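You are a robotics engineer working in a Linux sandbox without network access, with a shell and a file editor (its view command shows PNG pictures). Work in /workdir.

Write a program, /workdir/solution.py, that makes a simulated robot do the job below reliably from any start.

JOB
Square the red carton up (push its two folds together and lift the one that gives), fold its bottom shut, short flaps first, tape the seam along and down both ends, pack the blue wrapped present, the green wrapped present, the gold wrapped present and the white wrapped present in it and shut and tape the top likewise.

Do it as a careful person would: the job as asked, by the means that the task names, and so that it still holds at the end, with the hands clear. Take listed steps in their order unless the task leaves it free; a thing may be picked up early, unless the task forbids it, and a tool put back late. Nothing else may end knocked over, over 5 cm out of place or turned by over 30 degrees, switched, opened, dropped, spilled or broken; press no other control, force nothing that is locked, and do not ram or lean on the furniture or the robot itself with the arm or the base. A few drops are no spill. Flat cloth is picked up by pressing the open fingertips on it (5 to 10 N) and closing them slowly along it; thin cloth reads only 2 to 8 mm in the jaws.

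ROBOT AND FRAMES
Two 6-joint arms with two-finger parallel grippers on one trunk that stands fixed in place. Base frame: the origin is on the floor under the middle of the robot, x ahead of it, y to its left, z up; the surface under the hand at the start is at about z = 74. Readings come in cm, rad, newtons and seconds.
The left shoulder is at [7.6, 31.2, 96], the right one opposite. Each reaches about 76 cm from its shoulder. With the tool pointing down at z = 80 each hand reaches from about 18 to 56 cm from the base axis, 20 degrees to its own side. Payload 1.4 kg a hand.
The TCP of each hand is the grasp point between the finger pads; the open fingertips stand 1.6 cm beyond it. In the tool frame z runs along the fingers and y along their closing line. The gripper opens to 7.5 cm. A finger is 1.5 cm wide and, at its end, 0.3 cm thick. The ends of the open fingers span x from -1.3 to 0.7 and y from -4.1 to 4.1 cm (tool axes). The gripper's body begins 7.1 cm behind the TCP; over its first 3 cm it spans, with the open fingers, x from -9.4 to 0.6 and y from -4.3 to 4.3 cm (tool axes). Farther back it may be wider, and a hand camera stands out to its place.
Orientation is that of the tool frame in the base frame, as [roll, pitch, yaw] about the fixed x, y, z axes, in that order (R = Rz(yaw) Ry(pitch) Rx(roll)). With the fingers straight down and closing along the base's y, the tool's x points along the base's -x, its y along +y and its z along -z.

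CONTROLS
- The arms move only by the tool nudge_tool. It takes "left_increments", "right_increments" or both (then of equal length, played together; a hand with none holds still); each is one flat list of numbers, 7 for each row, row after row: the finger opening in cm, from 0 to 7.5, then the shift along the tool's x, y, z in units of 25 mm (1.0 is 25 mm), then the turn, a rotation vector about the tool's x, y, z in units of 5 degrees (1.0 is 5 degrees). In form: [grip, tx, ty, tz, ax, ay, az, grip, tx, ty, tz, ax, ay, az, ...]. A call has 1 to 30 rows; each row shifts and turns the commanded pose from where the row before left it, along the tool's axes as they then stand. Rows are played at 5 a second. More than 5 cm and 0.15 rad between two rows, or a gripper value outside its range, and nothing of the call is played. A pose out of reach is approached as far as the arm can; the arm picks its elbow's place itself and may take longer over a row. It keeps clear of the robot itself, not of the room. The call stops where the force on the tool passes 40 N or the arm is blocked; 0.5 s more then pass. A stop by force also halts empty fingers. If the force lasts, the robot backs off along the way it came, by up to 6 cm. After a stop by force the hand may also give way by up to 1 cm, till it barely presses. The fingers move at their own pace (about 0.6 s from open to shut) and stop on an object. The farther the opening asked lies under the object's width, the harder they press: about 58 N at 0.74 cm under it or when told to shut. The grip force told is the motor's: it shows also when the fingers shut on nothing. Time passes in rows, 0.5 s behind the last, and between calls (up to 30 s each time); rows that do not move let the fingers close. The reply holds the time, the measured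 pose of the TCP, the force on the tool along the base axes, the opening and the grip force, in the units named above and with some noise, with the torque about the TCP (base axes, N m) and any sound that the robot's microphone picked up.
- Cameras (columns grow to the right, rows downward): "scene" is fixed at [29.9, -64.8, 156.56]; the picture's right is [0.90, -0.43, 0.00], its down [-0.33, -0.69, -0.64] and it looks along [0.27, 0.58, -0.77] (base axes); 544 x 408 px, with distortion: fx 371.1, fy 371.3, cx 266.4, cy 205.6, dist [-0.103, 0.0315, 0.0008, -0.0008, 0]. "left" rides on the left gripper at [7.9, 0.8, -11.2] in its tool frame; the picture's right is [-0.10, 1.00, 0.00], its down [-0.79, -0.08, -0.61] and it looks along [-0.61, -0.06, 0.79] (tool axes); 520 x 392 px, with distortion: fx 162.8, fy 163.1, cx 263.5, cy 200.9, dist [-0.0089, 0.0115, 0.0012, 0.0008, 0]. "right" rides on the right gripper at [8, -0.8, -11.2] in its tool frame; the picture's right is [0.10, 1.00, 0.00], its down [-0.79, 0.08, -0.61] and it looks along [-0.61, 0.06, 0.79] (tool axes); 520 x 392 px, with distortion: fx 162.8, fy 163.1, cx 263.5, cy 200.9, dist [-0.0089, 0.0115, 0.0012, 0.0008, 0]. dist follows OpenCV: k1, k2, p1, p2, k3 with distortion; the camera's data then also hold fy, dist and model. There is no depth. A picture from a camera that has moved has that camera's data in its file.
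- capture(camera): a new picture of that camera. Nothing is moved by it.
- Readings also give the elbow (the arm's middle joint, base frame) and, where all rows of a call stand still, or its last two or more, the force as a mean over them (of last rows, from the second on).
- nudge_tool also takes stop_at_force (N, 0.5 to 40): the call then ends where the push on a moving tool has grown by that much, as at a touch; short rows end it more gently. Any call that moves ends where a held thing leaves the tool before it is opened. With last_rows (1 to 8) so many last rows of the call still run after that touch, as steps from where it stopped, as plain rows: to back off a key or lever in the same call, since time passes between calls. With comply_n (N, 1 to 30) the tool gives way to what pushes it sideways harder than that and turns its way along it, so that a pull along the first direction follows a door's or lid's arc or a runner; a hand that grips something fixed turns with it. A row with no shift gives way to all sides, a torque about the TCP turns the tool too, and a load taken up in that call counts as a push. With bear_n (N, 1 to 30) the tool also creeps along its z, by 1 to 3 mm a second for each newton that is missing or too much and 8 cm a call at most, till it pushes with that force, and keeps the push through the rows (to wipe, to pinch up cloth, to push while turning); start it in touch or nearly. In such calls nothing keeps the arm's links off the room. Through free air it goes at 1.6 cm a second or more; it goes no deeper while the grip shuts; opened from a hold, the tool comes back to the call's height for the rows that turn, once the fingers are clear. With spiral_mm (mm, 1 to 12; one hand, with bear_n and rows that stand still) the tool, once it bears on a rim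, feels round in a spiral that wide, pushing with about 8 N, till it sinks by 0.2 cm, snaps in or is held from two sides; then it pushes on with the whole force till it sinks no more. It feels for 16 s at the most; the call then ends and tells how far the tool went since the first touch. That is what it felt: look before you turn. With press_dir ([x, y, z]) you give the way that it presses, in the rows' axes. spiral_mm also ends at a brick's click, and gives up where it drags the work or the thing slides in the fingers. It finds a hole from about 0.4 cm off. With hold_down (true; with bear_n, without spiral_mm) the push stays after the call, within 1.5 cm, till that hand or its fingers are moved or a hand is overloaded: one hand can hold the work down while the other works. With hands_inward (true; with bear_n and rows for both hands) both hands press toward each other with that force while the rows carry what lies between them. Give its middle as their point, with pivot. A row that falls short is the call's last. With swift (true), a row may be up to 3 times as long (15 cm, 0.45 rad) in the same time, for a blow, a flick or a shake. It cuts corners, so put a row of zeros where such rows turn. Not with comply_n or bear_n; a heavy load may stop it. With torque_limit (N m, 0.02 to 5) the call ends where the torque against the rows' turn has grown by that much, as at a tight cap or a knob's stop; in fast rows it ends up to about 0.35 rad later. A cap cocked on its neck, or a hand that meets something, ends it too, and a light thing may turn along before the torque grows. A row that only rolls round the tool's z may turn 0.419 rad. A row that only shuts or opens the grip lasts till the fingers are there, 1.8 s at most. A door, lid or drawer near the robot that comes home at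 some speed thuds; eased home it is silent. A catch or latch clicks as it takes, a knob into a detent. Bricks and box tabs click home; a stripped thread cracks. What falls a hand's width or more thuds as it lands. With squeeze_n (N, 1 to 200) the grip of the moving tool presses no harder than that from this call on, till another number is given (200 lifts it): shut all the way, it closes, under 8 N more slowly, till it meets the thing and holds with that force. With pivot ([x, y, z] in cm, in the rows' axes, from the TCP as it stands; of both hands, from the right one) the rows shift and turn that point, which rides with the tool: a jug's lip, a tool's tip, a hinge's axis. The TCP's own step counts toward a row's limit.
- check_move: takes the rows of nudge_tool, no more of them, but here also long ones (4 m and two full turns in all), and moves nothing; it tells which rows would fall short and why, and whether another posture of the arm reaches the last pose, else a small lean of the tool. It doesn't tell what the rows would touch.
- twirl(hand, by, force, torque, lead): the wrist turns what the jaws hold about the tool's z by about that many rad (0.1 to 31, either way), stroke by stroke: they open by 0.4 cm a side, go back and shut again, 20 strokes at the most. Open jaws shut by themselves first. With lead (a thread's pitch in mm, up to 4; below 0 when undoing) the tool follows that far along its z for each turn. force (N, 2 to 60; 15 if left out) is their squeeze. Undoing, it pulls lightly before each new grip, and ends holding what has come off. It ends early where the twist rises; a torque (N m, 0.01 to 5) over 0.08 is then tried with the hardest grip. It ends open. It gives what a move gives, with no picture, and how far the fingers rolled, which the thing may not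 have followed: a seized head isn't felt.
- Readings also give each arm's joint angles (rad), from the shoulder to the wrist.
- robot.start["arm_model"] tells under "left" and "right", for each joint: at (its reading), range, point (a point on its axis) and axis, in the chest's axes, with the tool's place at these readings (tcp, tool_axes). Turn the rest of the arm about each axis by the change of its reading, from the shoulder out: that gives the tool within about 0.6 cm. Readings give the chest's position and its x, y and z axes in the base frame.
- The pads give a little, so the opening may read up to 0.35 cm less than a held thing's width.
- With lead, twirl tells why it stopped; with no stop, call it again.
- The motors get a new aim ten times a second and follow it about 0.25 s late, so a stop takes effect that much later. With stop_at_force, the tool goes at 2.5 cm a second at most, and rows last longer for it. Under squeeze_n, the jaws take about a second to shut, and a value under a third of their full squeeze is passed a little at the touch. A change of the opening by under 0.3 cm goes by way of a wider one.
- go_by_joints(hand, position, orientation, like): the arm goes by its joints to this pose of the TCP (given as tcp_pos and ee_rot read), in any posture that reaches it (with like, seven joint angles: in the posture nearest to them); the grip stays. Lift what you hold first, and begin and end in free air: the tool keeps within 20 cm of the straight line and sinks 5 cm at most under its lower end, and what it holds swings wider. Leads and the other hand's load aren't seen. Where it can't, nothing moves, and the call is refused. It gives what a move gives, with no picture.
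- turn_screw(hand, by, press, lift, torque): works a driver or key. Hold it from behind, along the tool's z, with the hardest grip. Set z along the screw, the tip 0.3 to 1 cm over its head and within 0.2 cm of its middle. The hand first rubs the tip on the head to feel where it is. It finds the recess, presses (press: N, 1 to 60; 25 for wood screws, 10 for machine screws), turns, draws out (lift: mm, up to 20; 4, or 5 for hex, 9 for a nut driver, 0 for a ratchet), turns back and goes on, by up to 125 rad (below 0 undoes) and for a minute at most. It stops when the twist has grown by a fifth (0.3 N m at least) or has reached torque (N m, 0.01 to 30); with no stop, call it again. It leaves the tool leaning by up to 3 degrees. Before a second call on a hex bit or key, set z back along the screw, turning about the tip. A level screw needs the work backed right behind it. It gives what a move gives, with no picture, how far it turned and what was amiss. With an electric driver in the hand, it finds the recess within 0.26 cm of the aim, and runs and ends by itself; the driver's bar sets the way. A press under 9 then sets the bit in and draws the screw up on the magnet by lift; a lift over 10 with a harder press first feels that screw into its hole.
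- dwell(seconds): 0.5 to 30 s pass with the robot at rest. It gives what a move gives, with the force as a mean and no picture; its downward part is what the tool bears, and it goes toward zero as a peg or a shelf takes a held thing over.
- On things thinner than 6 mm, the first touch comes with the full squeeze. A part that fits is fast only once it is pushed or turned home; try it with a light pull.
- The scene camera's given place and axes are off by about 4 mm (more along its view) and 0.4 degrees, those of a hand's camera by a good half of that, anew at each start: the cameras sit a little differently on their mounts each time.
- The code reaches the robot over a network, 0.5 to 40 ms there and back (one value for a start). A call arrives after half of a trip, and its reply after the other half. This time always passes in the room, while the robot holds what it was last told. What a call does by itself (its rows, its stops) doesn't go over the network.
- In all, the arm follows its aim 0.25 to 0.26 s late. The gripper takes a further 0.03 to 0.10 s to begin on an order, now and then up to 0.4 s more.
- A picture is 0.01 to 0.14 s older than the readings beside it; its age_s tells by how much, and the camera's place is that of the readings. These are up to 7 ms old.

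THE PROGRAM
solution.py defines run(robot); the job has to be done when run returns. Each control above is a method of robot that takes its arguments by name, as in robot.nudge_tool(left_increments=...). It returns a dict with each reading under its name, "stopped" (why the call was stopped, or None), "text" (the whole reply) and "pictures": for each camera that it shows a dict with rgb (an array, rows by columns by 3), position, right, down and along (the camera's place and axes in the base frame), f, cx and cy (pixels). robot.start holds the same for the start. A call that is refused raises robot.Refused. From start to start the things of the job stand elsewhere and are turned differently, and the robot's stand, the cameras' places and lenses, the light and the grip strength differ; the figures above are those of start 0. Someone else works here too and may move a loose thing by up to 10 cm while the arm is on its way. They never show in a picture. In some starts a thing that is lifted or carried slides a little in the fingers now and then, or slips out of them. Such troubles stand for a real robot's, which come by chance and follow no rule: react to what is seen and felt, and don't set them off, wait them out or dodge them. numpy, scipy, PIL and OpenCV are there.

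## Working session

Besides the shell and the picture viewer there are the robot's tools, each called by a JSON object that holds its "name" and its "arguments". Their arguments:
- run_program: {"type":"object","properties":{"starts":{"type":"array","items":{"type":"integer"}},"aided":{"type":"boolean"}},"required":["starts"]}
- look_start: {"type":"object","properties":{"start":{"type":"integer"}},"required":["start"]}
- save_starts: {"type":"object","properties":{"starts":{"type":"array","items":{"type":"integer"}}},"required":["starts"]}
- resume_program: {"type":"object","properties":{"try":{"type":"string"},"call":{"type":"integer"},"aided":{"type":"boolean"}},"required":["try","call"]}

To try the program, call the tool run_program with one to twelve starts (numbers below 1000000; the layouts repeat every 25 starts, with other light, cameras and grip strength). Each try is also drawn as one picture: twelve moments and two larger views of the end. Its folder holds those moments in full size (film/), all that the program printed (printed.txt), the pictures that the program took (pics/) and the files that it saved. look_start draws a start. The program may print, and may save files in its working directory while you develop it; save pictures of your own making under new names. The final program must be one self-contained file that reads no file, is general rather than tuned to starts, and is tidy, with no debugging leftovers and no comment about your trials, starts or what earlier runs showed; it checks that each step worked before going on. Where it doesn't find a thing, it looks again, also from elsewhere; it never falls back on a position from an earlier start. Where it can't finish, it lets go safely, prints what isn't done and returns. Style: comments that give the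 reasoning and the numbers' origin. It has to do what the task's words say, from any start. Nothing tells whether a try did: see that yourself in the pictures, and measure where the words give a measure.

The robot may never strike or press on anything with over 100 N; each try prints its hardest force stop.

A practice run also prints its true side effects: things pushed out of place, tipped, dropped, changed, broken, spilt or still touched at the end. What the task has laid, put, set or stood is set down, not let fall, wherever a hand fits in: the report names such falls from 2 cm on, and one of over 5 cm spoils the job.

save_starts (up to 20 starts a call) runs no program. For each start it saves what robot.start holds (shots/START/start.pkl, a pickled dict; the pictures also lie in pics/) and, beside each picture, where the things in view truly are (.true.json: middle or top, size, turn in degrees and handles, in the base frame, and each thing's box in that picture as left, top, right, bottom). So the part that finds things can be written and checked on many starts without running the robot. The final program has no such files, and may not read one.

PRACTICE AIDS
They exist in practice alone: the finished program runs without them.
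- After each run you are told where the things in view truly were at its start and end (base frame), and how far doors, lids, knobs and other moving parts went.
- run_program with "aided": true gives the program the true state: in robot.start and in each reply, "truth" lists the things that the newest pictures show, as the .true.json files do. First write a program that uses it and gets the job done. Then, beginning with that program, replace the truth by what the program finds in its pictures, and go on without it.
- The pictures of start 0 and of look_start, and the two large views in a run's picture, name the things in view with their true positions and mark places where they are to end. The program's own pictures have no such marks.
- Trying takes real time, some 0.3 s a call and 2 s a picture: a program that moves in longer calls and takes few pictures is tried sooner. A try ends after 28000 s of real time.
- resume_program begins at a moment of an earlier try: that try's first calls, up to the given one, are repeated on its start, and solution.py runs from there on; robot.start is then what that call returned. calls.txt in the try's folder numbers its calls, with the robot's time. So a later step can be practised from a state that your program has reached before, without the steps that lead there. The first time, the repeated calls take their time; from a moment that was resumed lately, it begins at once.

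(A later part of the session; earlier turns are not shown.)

```bash
cd /workdir; sed -n 285,460p src/h_pack.py; ls runs/079_start179 runs/079_start195; ls runs/079_start179/pics | tail -60 | tr '\n' ' '; cat /tmp/m171.py
```

```text
def move_present(job, name):
    arm = better_hand(job, name)[0]
    job.park(job.other(arm))
    dip = take_present(job, arm, name, MOVING_DIPS)
    held = arm.held
    arm.carry()
    pose = free_place(job, arm, name, dip)
    arm.carry(held)
    job.set_down(arm, pose, *on_present(job, name, pose, 0, dip))


def clear_table(job):
    # The presents that can be taken go first, which may free the others.
    for last in (False, False, True):
        for name in sorted(PRESENTS, key=lambda name: -job.places[name][1]):
            if astray(job, name) and (last or movable(job, name) >= ENOUGH):
                lay_open(job, name)
                if astray(job, name):
                    move_present(job, name)


def bring_near(job, name):
    """Sees to it that the right hand can take a present as it has to for packing: moves it, or else its neighbours."""
    for again in range(7):
        if packable(job, name) < ENOUGH:
            lay_open(job, name)
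        if packable(job, name) >= ENOUGH:
            return
        other = again and obstacle(job, name, packable)
        if not other and again % 2:
            crowd = [one for one in neighbours(job, name)
                     if job.places[one][1] > job.work[1] and best_hold(job, job.right, one, MOVING_DIPS)[0] >= ENOUGH]
            other = min(crowd, key=lambda one: norm(job.places[one][:2] - job.places[name][:2]), default=None)
        if not other and again == 4:
            with contextlib.suppress(Trouble):
                pull_in(job, name)
        else:
            move_present(job, other or name)


def in_carton(job, side, dip, back, across, above):
    """The hand in the far half of the carton, towards its left (side 1) or right wall."""
    R = rot(az(job.carton.yaw), side * LEAN) @ aim(job.carton.yaw, dip)
    return job.carton.at(LONG - hand_front(dip) - back, side * across, above) + R @ TIP, R


def seen_inside(job, name):
    """Looks at a present's place in the carton, where all else is red."""
    side = SIDES[name]
    job.travel(job.right, *in_carton(job, side, 56, 2, 2.5, FLAP + 6))
    size, view = job.sizes[name], job.view(job.right)
    along, across = grid(np.arange(LONG - size[0], LONG - 1, .5), np.arange(2, 6.5, .5)).T
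    pixels = view.project(job.carton.at(along, side * across, job.table + size[2] - job.carton.rim[2]))
    seen = view.read(view.open, pixels)
    log('   inside', name, (seen & (view.read(view.red, pixels) < .7)).sum(), seen.sum(), len(seen))
    return (seen & (view.read(view.red, pixels) < .7)).sum() > .3 * seen.sum()


def pack(job, name):
    """Sets a present down in the far half of the carton. The hand may brush the walls: the light carton then centres itself."""
    arm, side = job.right, SIDES[name]
    if name not in job.places:
        return
    bring_near(job, name)
    job.park(job.left)
    dip = take_present(job, arm, name, PACKING_DIPS)
    job.begun.add(name)
    size = job.sizes[name]
    floor = (size[2] - 1) * cos(LEAN) + size[1] / 2 * sin(LEAN) + 2 * BOARD + job.table - job.carton.rim[2]

    def over(back, across, above):
        return in_carton(job, side, dip, back, across, above)

    # First the present passes the far flap's edge, then the camera the near one's.
    way = [(1.2, 2.2, FLAP + 6.5), (1.2, 2.2, FLAP + 5), (1.2, 2.2, FLAP + 1.3), (-.3, 2.6, FLAP + .3),
           (-.3, 3.2, 4), (-.1, 3.9, 0), (-.1, 3.9, floor + 2), (-.1, 3.9, floor)]

    def lower(stack):
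        miss = O
        for k in range(1, len(way)):
            x, R = over(*way[k])
            arm.move(x - miss, R, step=1)
            note(job, 'down', f1((arm.point() - x) @ rot(Z, job.carton.yaw)), f1(arm.pushing()))
            if (arm.point() - x)[2] > 1.5:
                # It may lie on another present, as long as its top is 1 cm under the rim.
                if stack and arm.point()[2] < over(0, 0, -2.3)[0][2]:
                    return arm.move(arm.point())
                job.move({arm: [over(*point) for point in way[k - 1::-1]]}, 1.5)
                return False
            if k < 3:
                miss = miss + .6 * (arm.point() - x) * [1, 1, 0]
        return True

    for stack in (False, True, True):
        for _ in job.until_still():
            job.travel(arm, *over(*way[0]))
            job.look(arm, shift=.7, least=.35)       # the arm hides most of the carton from the fixed camera
        if lower(stack):
            break
    else:
        raise Trouble('the %s present does not go in' % name)
    job.release(arm, size[1] + 1)
    job.dropped = name, arm.point()
    job.move({arm: [over(.3, 3.2, max(floor + 3, arm.aimed()[2] - job.carton.rim[2])), over(.3, 2.5, 0), over(.3, 2.5, FLAP), over(.3, 2.5, FLAP + 6)]}, 1.5)
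    note(job, 'packed', present_truth(job, name))
    track_down(job)
    if name in job.places:
        raise Trouble('the %s present is not in the carton' % name)


def track_down(job):
    """Finds what has left a hand. A present that did so over the open carton, and is nowhere else, lies in it."""
    name, x = job.dropped
    over = name in job.begun and job.carton.bounds().distance(np.r_[x[:2], job.carton.rim[2]]) < 2
    if not (over and seen_inside(job, name)):
        job.tumbled.add(name)
        for arm, about in ((job.left, job.places[name]), (job.right, x))[::-1 if name == 'gun' else 1]:
            job.park(job.other(arm))
            if job.search(name, arm, about):
                job.dropped = None
                return
        if not over:
            raise Trouble('the %s is not to be found' % called(name))
    del job.places[name]
    job.dropped = None
runs/079_start179:
calls.txt
film
film.png
pics
printed.txt
solution.py

runs/079_start195:
calls.txt
film
film.png
pics
printed.txt
solution.py
448_left.json 448_left.png 449_right.json 449_right.png 452_right.json 452_right.png 459_scene.json 459_scene.png 460_right.json 460_right.png 471_scene.json 471_scene.png 472_left.json 472_left.png 473_right.json 473_right.png 476_right.json 476_right.png 483_scene.json 483_scene.png 484_right.json 484_right.png 495_scene.json 495_scene.png 496_left.json 496_left.png 497_right.json 497_right.png 500_right.json 500_right.png 507_scene.json 507_scene.png 508_right.json 508_right.png 519_scene.json 519_scene.png 520_left.json 520_left.png 521_right.json 521_right.png 524_right.json 524_right.png 537_scene.json 537_scene.png 538_left.json 538_left.png 539_right.json 539_right.png 541_right.json 541_right.png 544_left.json 544_left.png 545_scene.json 545_scene.png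 548_right.json 548_right.png 555_scene.json 555_scene.png 556_right.json 556_right.png import sys,json,glob,cv2,numpy as np
G={'__name__':'offline'}; exec(open('/workdir/solution.py').read(),G)
def load(f):
    j=json.load(open(f[:-4]+'.json')); j=j.get('camera',j) if isinstance(j.get('camera'),dict) else j
    j['rgb']=cv2.imread(f)[...,::-1].copy(); return j
ims=[]
for n in sys.argv[2:]:
    f=glob.glob('/workdir/runs/%s/pics/%s_*.png'%(sys.argv[1],n))[0]; p=load(f)
    v=G['View'](p,None if 'scene' in f else np.array(p['position'])); m=v.carton_mask(0 if 'scene' in f else 6)
    im=cv2.imread(f); o=im.copy(); o[m>0]=(0,255,0)
    ims.append(np.vstack([cv2.resize(x,(460,345)) for x in (im,o)]))
cv2.imwrite('/workdir/view/a.jpg',np.hstack(ims))
```

View /workdir/runs/079_start195/film.png

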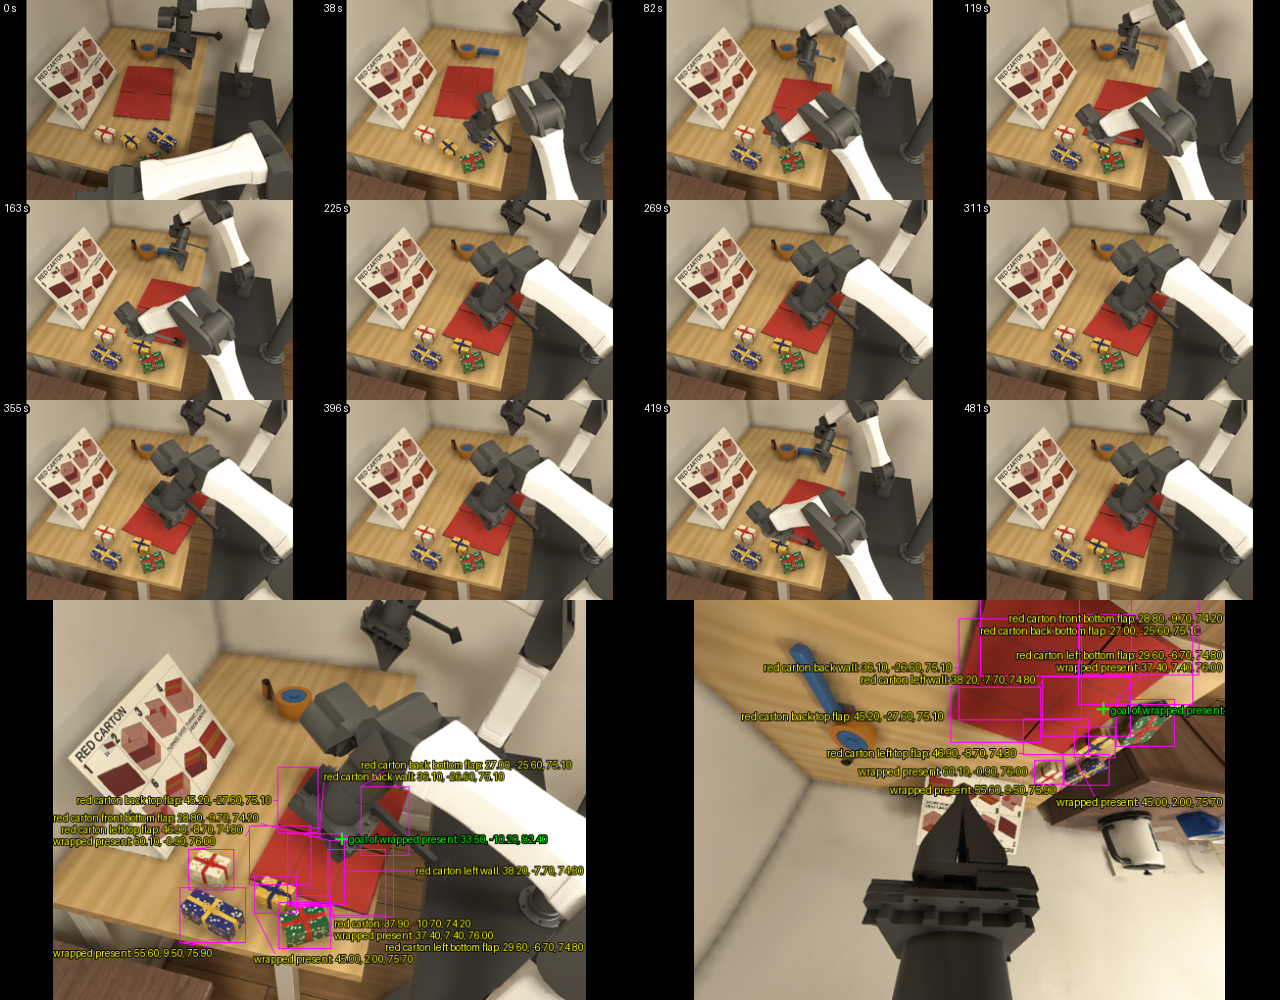

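```bash
cd /workdir; wc -l runs/079_start195/calls.txt; sed -n 1,130p runs/079_start195/calls.txt | cut -c1-170; ls runs/079_start195/pics | grep png | tr '\n' ' '
```

```text
319 runs/079_start195/calls.txt
1 2.0 s nudge_tool
2 4.1 s nudge_tool
3 4.2 s capture
4 4.3 s capture
5 4.3 s capture
6 7.2 s nudge_tool
7 7.2 s capture
8 7.3 s capture
9 9.8 s nudge_tool
10 9.9 s capture
11 9.9 s capture
12 15.1 s nudge_tool
13 17.0 s nudge_tool
14 17.1 s capture
15 18.0 s nudge_tool
16 19.1 s nudge_tool
17 20.4 s nudge_tool
18 22.8 s nudge_tool
19 24.1 s nudge_tool
20 25.4 s nudge_tool
21 27.2 s nudge_tool
22 28.1 s nudge_tool
23 28.9 s nudge_tool
24 30.4 s nudge_tool
25 31.2 s nudge_tool
26 32.6 s nudge_tool
27 32.7 s capture
28 33.6 s nudge_tool
29 34.8 s nudge_tool
30 36.1 s nudge_tool
31 38.5 s nudge_tool
32 39.8 s nudge_tool
33 43.0 s nudge_tool
34 44.7 s nudge_tool
35 45.6 s nudge_tool
36 46.4 s nudge_tool
37 47.9 s nudge_tool
38 55.3 s nudge_tool
39 58.7 s nudge_tool
40 60.2 s nudge_tool
41 65.2 s nudge_tool
42 67.3 s nudge_tool
43 67.4 s capture
44 67.4 s capture
45 67.5 s capture
46 70.3 s nudge_tool
47 74.2 s nudge_tool
48 74.2 s capture
49 74.3 s capture
50 74.4 s capture
51 75.5 s nudge_tool
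52 76.2 s nudge_tool
53 76.2 s capture
54 76.3 s capture
55 76.4 s capture
56 78.2 s nudge_tool
57 79.3 s nudge_tool
58 82.1 s nudge_tool
59 83.8 s nudge_tool
60 86.5 s nudge_tool
61 87.9 s nudge_tool
62 89.6 s nudge_tool
63 91.4 s nudge_tool
64 93.5 s nudge_tool
65 96.9 s nudge_tool
66 96.9 s capture
67 97.0 s capture
68 97.1 s capture
69 104.6 s nudge_tool
70 107.4 s nudge_tool
71 109.0 s nudge_tool
72 110.1 s nudge_tool
73 112.1 s nudge_tool
74 112.1 s capture
75 112.2 s capture
76 112.2 s capture
77 115.0 s nudge_tool
78 118.6 s nudge_tool
79 118.6 s capture
80 118.7 s capture
81 118.8 s capture
82 120.5 s nudge_tool
83 121.7 s nudge_tool
84 124.6 s nudge_tool
85 126.4 s nudge_tool
86 128.7 s nudge_tool
87 130.1 s nudge_tool
88 131.8 s nudge_tool
89 133.6 s nudge_tool
90 135.7 s nudge_tool
91 139.1 s nudge_tool
92 139.1 s capture
93 139.2 s capture
94 139.3 s capture
95 146.6 s nudge_tool
96 149.2 s nudge_tool
97 150.8 s nudge_tool
98 152.3 s nudge_tool
99 154.4 s nudge_tool
100 154.4 s capture
101 154.5 s capture
102 154.6 s capture
103 157.2 s nudge_tool
104 160.8 s nudge_tool
105 160.8 s capture
106 160.9 s capture
107 161.0 s capture
108 161.9 s nudge_tool
109 162.7 s nudge_tool
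110 162.7 s capture
111 162.8 s capture
112 162.9 s capture
113 164.7 s nudge_tool
114 165.8 s nudge_tool
115 168.2 s nudge_tool
116 169.9 s nudge_tool
117 172.3 s nudge_tool
118 173.7 s nudge_tool
119 175.4 s nudge_tool
120 177.2 s nudge_tool
121 179.3 s nudge_tool
122 182.5 s nudge_tool
123 182.5 s capture
124 182.6 s capture
125 182.7 s capture
126 190.6 s nudge_tool
127 193.0 s nudge_tool
128 194.6 s nudge_tool
129 195.7 s nudge_tool
130 197.7 s nudge_tool
000_left.png 000_right.png 000_scene.png 003_scene.png 004_left.png 005_right.png 007_scene.png 008_right.png 010_scene.png 011_left.png 015_left.png 031_left.png 051_scene.png 052_left.png 053_right.png 057_scene.png 058_left.png 059_right.png 062_scene.png 063_left.png 064_right.png 078_scene.png 079_left.png 080_right.png 088_scene.png 089_left.png 090_right.png 094_scene.png 095_left.png 096_right.png 109_scene.png 110_left.png 111_right.png 119_scene.png 120_left.png 121_right.png 124_scene.png 125_left.png 126_right.png 129_scene.png 130_left.png 131_right.png 144_scene.png 145_left.png 146_right.png 153_scene.png 154_left.png 155_right.png 158_scene.png 159_left.png 160_right.png 172_scene.png 173_left.png 174_right.png 181_scene.png 182_left.png 183_right.png 186_scene.png 187_left.png 188_right.png 191_scene.png 192_left.png 193_right.png 205_scene.png 206_left.png 207_right.png 214_scene.png 215_left.png 216_right.png 219_scene.png 220_left.png 221_right.png 233_scene.png 234_left.png 235_right.png 241_scene.png 242_left.png 243_right.png 246_scene.png 247_left.png 248_right.png 251_scene.png 252_left.png 253_right.png 265_scene.png 266_left.png 267_right.png 273_scene.png 274_left.png 275_right.png 278_scene.png 279_left.png 280_right.png 292_scene.png 293_left.png 294_right.png 300_scene.png 301_left.png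 302_right.png 305_scene.png 306_left.png 307_right.png 310_scene.png 311_left.png 312_right.png 323_scene.png 324_left.png 325_right.png 331_scene.png 332_left.png 333_right.png 336_scene.png 337_left.png 338_right.png 
```

```bash
cd /workdir; cat src/i_run.py; python3 /tmp/m171.py 079_start179 459 460 556; ls runs/079_start179/pics | grep png | tail -70 | tr '\n' ' '
```

```text
# ---------------------------------------------------------------- the job

def stand_up(job):
    turn_over(job, X, STANDING, np.r_[job.work[:2] + [-1.5, 2], -98])


def face_work(job):
    swivel(job, job.work)


def face_work_upright(job):
    """The carton is now 8 cm lower, and hands that work level with its rim need more room before the robot's plate."""
    spare = job.things['leaflet'][0].distance(job.spot(job.work, 6)) - 20
    swivel(job, job.work + np.clip(min(44 - job.work[0], spare), 0, 3) * X)


def face_packing(job, by=0, *senses):
    swivel(job, packing_pose(job) + [0, 0, by], *senses)


def tip(job, stance):
    """The first quarter of the turn onto the taped bottom, or only the way to where the arms can make it."""
    turn_over(job, Y, stance, np.r_[job.work[:2] + [-.5, 2], -10])


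def set_upright(job):
    turn_over(job, Y, rot(Y, 180), np.r_[job.work[:2] + [0, 1], -5], 2)
    job.expect(job.carton.changed(upper=[0] * 4, lower=[90] * 4, stance=STANDING))


# What each step is called, and its actions with their arguments. Every action can be begun anew after a mishap.
SHUTTING = [(fold_short_flaps,), (fold_left_flap,), (fold_long_flaps,)]
STEPS = (
    ('finding the things', [(survey,)]),
    ('squaring the carton up', [(clear_table,), (square,), (stand_up,), (face_work,)]),
    ('folding the bottom shut', SHUTTING),
    ('taping the bottom', [(tape,)]),
    ('turning the carton over', [(tip, STANDING), (tip, ON_SHORT_WALL), (set_upright,)]),
    ('packing the blue present', [(face_packing,), (pack, 'blue')]),
    ('packing the green present', [(pack, 'green')]),
    ('packing the gold present', [(face_packing, 90, 1), (face_packing, 0, 1), (pack, 'gold')]),
    ('packing the white present', [(pack, 'white')]),
    ('folding the top shut', [(face_work_upright,), *SHUTTING]),
    ('taping the top', [(tape,)]),
    ('putting the tape gun back', [(return_gun,), (Job.overlook,)]))
TRIES = 10                                # for each action: one fall may cost three or four of them


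def draw_out(job, arm):
    """Draws a hand 9 cm upwards, back along its fingers or in between, whichever is freest."""
    outs = unit(mix(Z, -arm.R[:, 2], col(np.linspace(0, 1, 5))))

    def room(by):
        p, R = arm.p + by * outs, np.tile(arm.R, (len(outs), 1, 1))
        return np.minimum(job.clearance(arm, inverse(arm.side, p, R)[0], arm.grip), 2) + 10 * np.minimum(arm.angles(p, R)[1], 0)

    best = job.supposing(lambda: np.argmax(room(3) + room(6) + room(9)), carton=job.carton.boards() if job.carton else [])
    with contextlib.suppress(Trouble):
        arm.shift(9 * outs[best], step=1.5)


def let_go(job):
    """Takes the force off both hands, draws them out, and puts back what they hold."""
    job.things.pop('lane', None)
    hands = job.left, job.right
    for arm in hands:
        arm.at = TIP
        if arm.taken and arm.gap() < 1:
            job.dropped, arm.taken = (arm.taken[0], arm.point()), None
            arm.carry()
    job.move({arm: [Aim(arm.point(), arm.pose()[1], arm.grip if arm.taken else np.clip(arm.gap() + 1.5, 2.5, OPEN))] for arm in hands},
             1, squeeze_n=200)
    for arm in hands:
        for _ in range(3):
            draw_out(job, arm)
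            if not job.carton or job.carton.bounds().distance(arm.aimed()) > 0:
                break
    if job.carton:
        job.expect(job.carton)
    for arm in hands:
        if arm.taken:
            name, x, R = arm.taken
            job.set_down(arm, job.places[name], x, R)
    job.overlook()


def put_back(job):
    """Brings a carton that was pushed away to where it stood: by a flap while one stands up, else between both hands."""
    wanted, carton = job.wanted, job.carton
    goal = np.r_[wanted[:2], carton.yaw + wrap(wanted[2] - carton.yaw, 180)]
    try:
        if np.allclose(carton.stance, STANDING) and max(carton.upper[[LEFT, RIGHT]]) < 10:
            swivel(job, goal, 1 if goal[2] > carton.yaw else -1)
        else:
            turn_over(job, Y, carton.stance, goal, 2 * (carton.centre[2] < job.table + SHORT))
    finally:
        job.wanted = wanted


def attempt(job, action, *arguments):
    """Does an action. After a mishap the robot lets go, looks at the carton anew and begins that action again."""
    for tried in range(TRIES):
        job.variety = .08 * np.clip(tried - 1, 0, 5)
        try:
            if tried:
                let_go(job)
                if job.work is not None:
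                    job.look(job.left, job.right, shift=4, rack=10, flaps=20 * ((action,) in SHUTTING))
            if job.dropped:
                track_down(job)
            if job.gun_up < 0:
                flip_gun(job)
            if job.displaced():
                put_back(job)
            return action(job, *arguments)
        except (Trouble, job.robot.Refused) as trouble:
            note(job, 'RETRY', trouble, where(trouble))
            if tried == TRIES - 1:
                raise
            print('Beginning an action anew, because %s.' % trouble)


def run(robot):
    job = Job(robot)
    for k, (name, actions) in enumerate(STEPS):
        try:
            for action in actions:
                attempt(job, *action)
        except (Trouble, robot.Refused) as trouble:
            print('Stopped while %s: %s. Not done: %s.' % (name, trouble, ', '.join(name for name, _ in STEPS[k:])))
            with contextlib.suppress(Trouble, robot.Refused):
                let_go(job)
            return
    print('The carton is packed and taped.')
292_left.png 293_right.png 299_scene.png 300_left.png 301_right.png 304_scene.png 305_left.png 306_right.png 313_scene.png 314_left.png 315_right.png 318_left.png 332_right.png 339_scene.png 340_right.png 351_scene.png 352_left.png 353_right.png 356_right.png 363_scene.png 364_right.png 375_scene.png 376_left.png 377_right.png 380_right.png 387_scene.png 388_right.png 399_scene.png 400_left.png 401_right.png 404_right.png 411_scene.png 412_right.png 423_scene.png 424_left.png 425_right.png 428_right.png 435_scene.png 436_right.png 447_scene.png 448_left.png 449_right.png 452_right.png 459_scene.png 460_right.png 471_scene.png 472_left.png 473_right.png 476_right.png 483_scene.png 484_right.png 495_scene.png 496_left.png 497_right.png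 500_right.png 507_scene.png 508_right.png 519_scene.png 520_left.png 521_right.png 524_right.png 537_scene.png 538_left.png 539_right.png 541_right.png 544_left.png 545_scene.png 548_right.png 555_scene.png 556_right.png 
```

View /workdir/view/a.jpg

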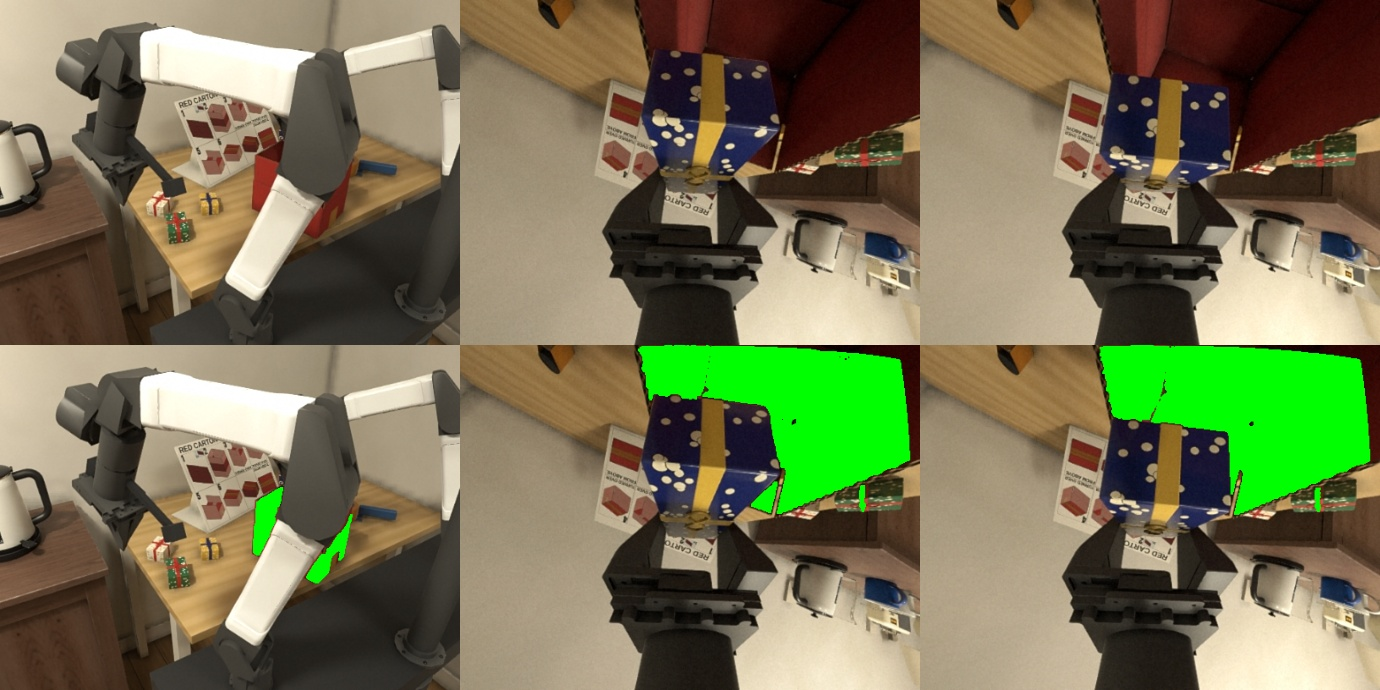

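```bash
cd /workdir; grep -n "def " src/c_see.py | head -60; sed -n '/^def outline/,/^def locate/p' src/c_see.py; cat runs/079_start179/pics/460_right.json | head -c 900
```

```text
16:    def __init__(self, picture, pivot=None):
38:    def camera(self, error=None):
43:    def project(self, points, error=None):
48:    def rays(self, pixels):
52:    def on_level(self, pixels, z):
56:    def read(self, image, pixels):
61:    def cover(self, centres, radii):
69:    def hide(self, points, by=2):
76:    def likeness(self, name):
84:    def carton_mask(self, bridge=0):
91:    def border(self, mask):
103:def shrink(mask, by):
107:def grow(mask, by):
111:def hits(solid, origin, rays):
119:def edge_marks(solid, spacing):
131:def marked(solid, box, where):
135:def outline(view, solid, marks):
151:def fit(shape, guess, doubt, views, borders, errors, spacing=1.2, reach=14):
199:def patch(middle, first, second, colour, spacing=.7):
207:def locate(views, marks, poses, table):
214:    def scores(poses, maps, some=slice(None)):
235:def table_edge(views, inner, outwards):
262:def called(name):
266:def present_marks(name, stance):
280:def gun_marks(up):
289:def leaflet_marks():
303:def carton_solid(numbers, stance, table):
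325:    def __init__(self, numbers, stance, table):
332:    def changed(self, pose=None, rack=None, upper=None, lower=None, stance=None):
339:    def at(self, along=0, across=0, above=0):
343:    def boards(self):
346:    def bounds(self):
def outline(view, solid, marks):
    """The marks that lie on the solid's outline in open parts of the picture, with their outward normals."""
    box, where, axis = marks
    points, place = marked(solid, box, where), view.camera()[0]
    pixels = view.project(points)
    seen = np.nonzero(view.read(view.open, pixels))[0]
    along = view.project(points + .05 * solid[1][box, :, axis])[seen] - pixels[seen]
    normals = unit(along[:, ::-1] * [1, -1] + 1e-12)
    sides = [hits(solid, place, view.rays(pixels[seen] + s * normals)) for s in (-.4, .4)]
    edge = sides[0] != sides[1]
    seen, normals = seen[edge], (normals * col(2. * sides[0] - 1))[edge]
    # Narrow slits between the boards do not show. Nor does a board that is seen edge on: its cut edge and the blur take 9 pixels.
    wide = ~hits(solid, place, view.rays(pixels[seen] + 4 * normals)) & hits(solid, place, view.rays(pixels[seen] - 9 * normals))
    return seen[wide], normals[wide]


def fit(shape, guess, doubt, views, borders, errors, spacing=1.2, reach=14):
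    """Fits the outline of shape(numbers), and the cameras' errors, to borders in the pictures.

    errors: what is known of the latter, as mean and covariance.
    Returns the numbers, the share of the outline that has found a border, and the errors anew.
    """
    guess, doubt = np.array(guess, float), np.array(doubt, float)
    free = np.nonzero(doubt)[0]
    numbers, marks = guess.copy(), edge_marks(shape(guess), spacing)
    trust = block_diag(np.diag(1 / doubt[free]), np.linalg.inv(np.linalg.cholesky(errors[1])))
    before = np.r_[guess[free], errors[0]]
    now = before.copy()
    # A border that runs across the outline counts as 40 pixels away.
    trees = [cKDTree(np.c_[points, 28 * normals]) for points, normals in borders]
    for scale in np.r_[np.geomspace(reach, 1.5, 9), 1.5, 1.5]:
        solid = shape(numbers)
        varied = [shape(numbers + .02 * np.eye(len(guess))[k]) for k in free]
        rows, misses, found, shown = [trust], [trust @ (before - now)], 0, 0
        for k, (view, (points, _), tree) in enumerate(zip(views, borders, trees)):
            view.error = now[len(free) + 6 * k:][:6]
            on, normals = outline(view, solid, marks)
            shown += len(on)
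            if len(on) == 0 or len(points) == 0:
                continue
            box, where = marks[0][on], marks[1][on]
            spots = marked(solid, box, where)
            pixels = view.project(spots)
            gap = points[tree.query(np.c_[pixels, 28 * normals])[1]] - pixels
            moved = np.tile(pixels, (len(now), 1, 1))
            for j, other in enumerate(varied):
                moved[j] = view.project(marked(other, box, where))
            for j in range(6):
                moved[len(free) + 6 * k + j] = view.project(spots, view.error + .02 * np.eye(6)[j])
            # The cut edges are not red, so from close by the border may be a board's thickness off.
            coarse = np.maximum(BOARD * view.focal[0] / norm(spots - view.place) / 2.5, 1)
            # Neighbouring marks err alike, so each is trusted less than it is sharp.
            weight = 1 / (1 + (norm(gap) / (1.5 * np.maximum(scale, 1.5 * coarse))) ** 2) / (2 * scale ** .5 * coarse)
            rows.append(((moved - pixels) * normals).sum(-1).T / .02 * col(weight))
            misses.append((gap * normals).sum(-1) * weight)
            found += (norm(gap) < 2.5 * coarse).sum()
        rows = np.vstack(rows)
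        covariance = np.linalg.inv(rows.T @ rows)
        now = now + covariance @ rows.T @ np.concatenate(misses)
        numbers[free] = now[:len(free)]
    # A guess that puts the outline out of sight gets no credit for it.
    return numbers, found / (shown + 10), (now[len(free):], covariance[len(free):, len(free):])


def patch(middle, first, second, colour, spacing=.7):
    """Marks (place, normal, colour, area) on a rectangle with these half sides; it faces first x second."""
    counts = [int(2 * norm(side) / spacing) + 1 for side in (first, second)]
    spots = grid(*[(2 * np.arange(n) + 1) / n - 1 for n in counts]) @ [first, second] + middle
    facing = np.cross(first, second)
    return [(*spot, *unit(facing), list(COLOURS).index(colour), 4 * norm(facing) / len(spots)) for spot in spots]


def locate(views, marks, poses, table):
{"position": [34.65, -16.09, 101.48], "right": [-0.3136, 0.8979, -0.3089], "down": [0.0808, 0.3493, 0.9335], "along": [0.9462, 0.2677, -0.1821], "f": 162.8, "cx": 263.5, "cy": 200.9, "fy": 163.1, "dist": [-0.0089, 0.0115, 0.0012, 0.0008, 0], "model": "radial", "age_s": 0.098}
```

```bash
cd /workdir; python3 - <<'E'
import cv2,numpy as np
r='runs/079_start195/pics/'
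n=['051_scene','062_scene','078_scene','063_left','064_right','079_left','124_scene','125_left','126_right']
ims=[cv2.resize(cv2.imread(r+x+'.png'),(520,392)) for x in n]
cv2.imwrite('view/b.jpg',np.vstack([np.hstack(ims[i:i+3]) for i in (0,3,6)]))
E
```

```text
(no output)
```

View /workdir/view/b.jpg

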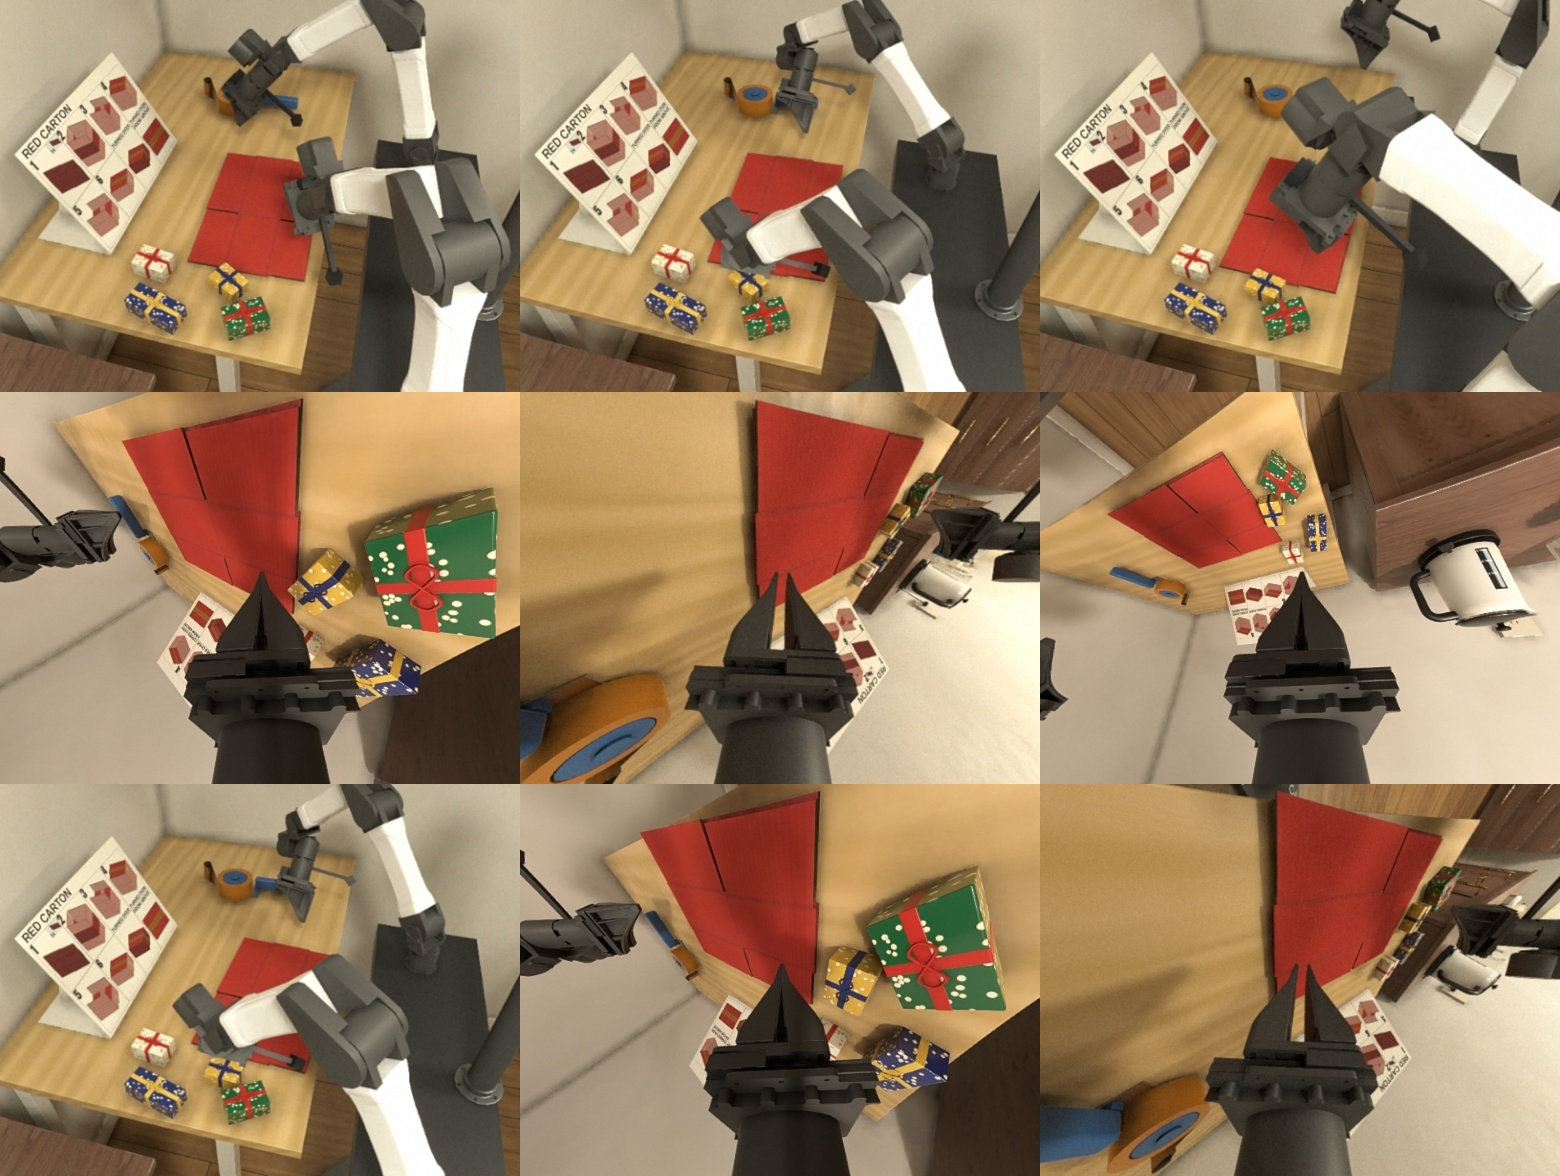

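```bash
cd /workdir; python3 - <<'E'
import cv2,numpy as np,glob
r='runs/079_start195/'
f=[r+'pics/010_scene.png',sorted(glob.glob(r+'film/*'))[1],r+'pics/051_scene.png',r+'pics/011_left.png',r+'pics/015_left.png',r+'pics/031_left.png']
print(f)
ims=[cv2.resize(cv2.imread(x),(520,392)) for x in f]
cv2.imwrite('view/b.jpg',np.vstack([np.hstack(ims[i:i+3]) for i in (0,3)]))
E
cat src/exp.py | head -70; cat src/dev.py | head -80
```

```text
['runs/079_start195/pics/010_scene.png', 'runs/079_start195/film/01_38s.png', 'runs/079_start195/pics/051_scene.png', 'runs/079_start195/pics/011_left.png', 'runs/079_start195/pics/015_left.png', 'runs/079_start195/pics/031_left.png']
RESUME=None; LAST=None
NAMES='survey clear square turn1 swivel shut lock long tape turn2a turn2 turn3 face blue green half1 half2 gold white swivel2 shut2 lock2 long2 tape2 back clearhands'.split()
PLAN=list(zip(NAMES,[lambda b,a=a:attempt(b,*a) for _,A in STEPS for a in A]))
def where(e):
    import traceback
    return [f.name+str(f.lineno) for f in traceback.extract_tb(e.__traceback__)[1:]]


# ---- development only
import pickle, os, copy, glob, time
np.set_printoptions(precision=2, suppress=True, linewidth=170)
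LOG=open('log.txt','w') if __name__!='offline' else None
def log(*a): print(*a,file=LOG,flush=True)
def f1(v,d=1): return ','.join('%.*f'%(d,x) for x in v)
QUIET=[True]
def freeze(b):
    return copy.deepcopy(dict(job={k:v for k,v in b.__dict__.items() if k not in('robot','state','left','right')},arms={a.name:{k:v for k,v in a.__dict__.items() if k!='bot'} for a in (b.left,b.right)}))
def plain(x):
    if isinstance(x,(Box,Carton,Errors)): return {'__c':type(x).__name__,**x.__dict__}
    if isinstance(x,dict): return {k:plain(v) for k,v in x.items()}
    if isinstance(x,list): return [plain(v) for v in x]
    return x
def fancy(x):
    if isinstance(x,dict) and '__c' in x: o=object.__new__(globals()[x['__c']]); o.__dict__.update({k:v for k,v in x.items() if k!='__c'}); return o
    if isinstance(x,dict): return {k:fancy(v) for k,v in x.items()}
    if isinstance(x,list): return [fancy(v) for v in x]
    return x
def thaw(b,d):
    for a in d['arms'].values(): a.setdefault('taken',None); a.setdefault('lost',False)
    d=fancy(d); b.__dict__.update(d['job'])
    for n in PRESENTS: b.sizes.setdefault(n,np.array(PRESENTS[n][0],float))
    for a in (b.left,b.right): a.__dict__.update(d['arms'][a.name])
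class Tap:
    def __init__(s,r): s.r=r; s.start=r.start; s.Refused=r.Refused; s.n=0; s.rec=[]; s.bot=None; s.last=r.start; s.marks={}; s.T={}
    def __getattr__(s,k):
        def call(**kw):
            before=plain(freeze(s.bot)) if k=='capture' else None
            r=getattr(s.r,k)(**kw); s.n+=1; s.last={**s.last,**r}; b=s.bot
            s.rec.append({**{k:v for k,v in s.last.items() if k!='pictures'},'what':k,'kw':kw if k=='capture' else None,'n':s.n,'job':before})
            extra=[l[:110] for l in r['text'].split('\n') if l and not l.startswith(('time_s','left_','right_','chest','taken','stops so')) and 'allow a turn' not in l]
            if extra: log('   !!',s.n,extra)
            if k=='nudge_tool' and not QUIET[0]:
                b.state=r
                log(s.n,' | '.join('%s %s e %s F %s g%.1f'%(a.name[0],f1(a.point()),f1(a.point()-a.aimed()),f1(a.pushing(),0),a.gap()) for a in (b.left,b.right) if a.name+'_increments' in kw),state(b))
            return r
        return call
    def dump(s): pickle.dump(s.rec,open('rec.pkl','wb')); pickle.dump(s.marks,open('marks.pkl','wb'))
def parts(b): return {t['name'][4:].replace('carton ',''):t for t in b.robot.last.get('truth',[]) if 'red carton' in t['name']}
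def true_centre(b):
    T=parts(b)
    for p,q in (('carton','back wall'),('left wall','right wall'),('left wall','back wall')):
        if p in T and q in T and (q!='back wall' or p=='carton'): return (np.array(T[p]['centre'])+T[q]['centre'])/2
def state(b):
    T=parts(b); c=T.get('carton'); C=true_centre(b)
    if not T: return ''
    return 'T %s/%s r%s %s'%(f1(C) if C is not None else '-','%.0f'%c['yaw'] if c else '-','%.0f'%T['left wall']['now'] if 'left wall' in T else '-',' '.join('%s%.0f'%(''.join(w[0] for w in k.split()[:2]),t['now']) for k,t in sorted(T.items()) if 'flap' in k and abs(t['now'])>2.5))
def note(b,*a): log(b.robot.n,*a,state(b))
def truth(b,name): return [t for t in b.robot.last.get('truth',[]) if t['name']==name]
def shot(b,c): return b.robot.capture(camera=c)['pictures'][c]
def _wrap():
    m,ch,nt=Job.match,Bot.choose,Job.note
    def match(s,views,guesses,doubt):
        t=time.process_time(); r=m(s,views,guesses,doubt); c=r[1]
        log(s.robot.n,'see %s/%.0f r%.0f f%s q%.2f'%(f1(c.centre),c.yaw,c.rack,f1(c.upper,0),r[0]),*['%s %s'%(v.arm.name[0],f1(e)) for v,e in zip(views,r[2][0].reshape(-1,6)) if v.arm],state(s),'%.0fs'%(time.process_time()-t) if time.process_time()-t>2 else ''); return r
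    def choose(s,arm,options,poses,gap,ignore=(),cost=0,room=2.):
        sc=s.rate(arm,poses(*options.T),gap,ignore,room); k=np.argmax(sc-cost); log('   pick',sys._getframe(1+(os.getcwd()=='/tmp/dry')).f_code.co_name,arm.name,'%.2f'%sc[k],options[k]); return ch(s,arm,options,poses,gap,ignore,cost,room)
    Job.match,Bot.choose=match,choose
import sys
SETUP=''
_wrap()
def run(robot):
    tap=Tap(robot); b=Job(tap); tap.bot=b; first=0
    if os.getcwd()=='/tmp/dry': robot.setup(b)
    elif RESUME:
        first=RESUME[1]
        if len(RESUME)>2:
            tap.n=RESUME[2]-1; thaw(b,[x for x in pickle.load(open(glob.glob('/workdir/runs/%s*/rec.pkl'%RESUME[0])[0],'rb')) if x['n']==RESUME[2]][0]['job']); exec(SETUP)
        else: tap.n,d,_=pickle.load(open(glob.glob('/workdir/runs/%s*/marks.pkl'%RESUME[0])[0],'rb'))[first]; thaw(b,d)
    names=[n for n,_ in PLAN]; first=getattr(robot,'first',first) if os.getcwd()=='/tmp/dry' else first
    try:
        for name,step in PLAN[names.index(first) if first else 0:]:
            tap.marks[name]=(tap.n,plain(freeze(b)),{k:v for k,v in b.state.items() if k!='pictures'}); log('==',name,tap.n,'t%.0f'%b.state['time_s']); step(b)
            if name==LAST: break
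        else: name=None
        name=(names+['end'])[names.index(name)+1] if name else 'end'
        tap.marks[name]=(tap.n,plain(freeze(b)),{k:v for k,v in b.state.items() if k!='pictures'}); log('==',name,tap.n,'t%.0f'%b.state['time_s'])
```

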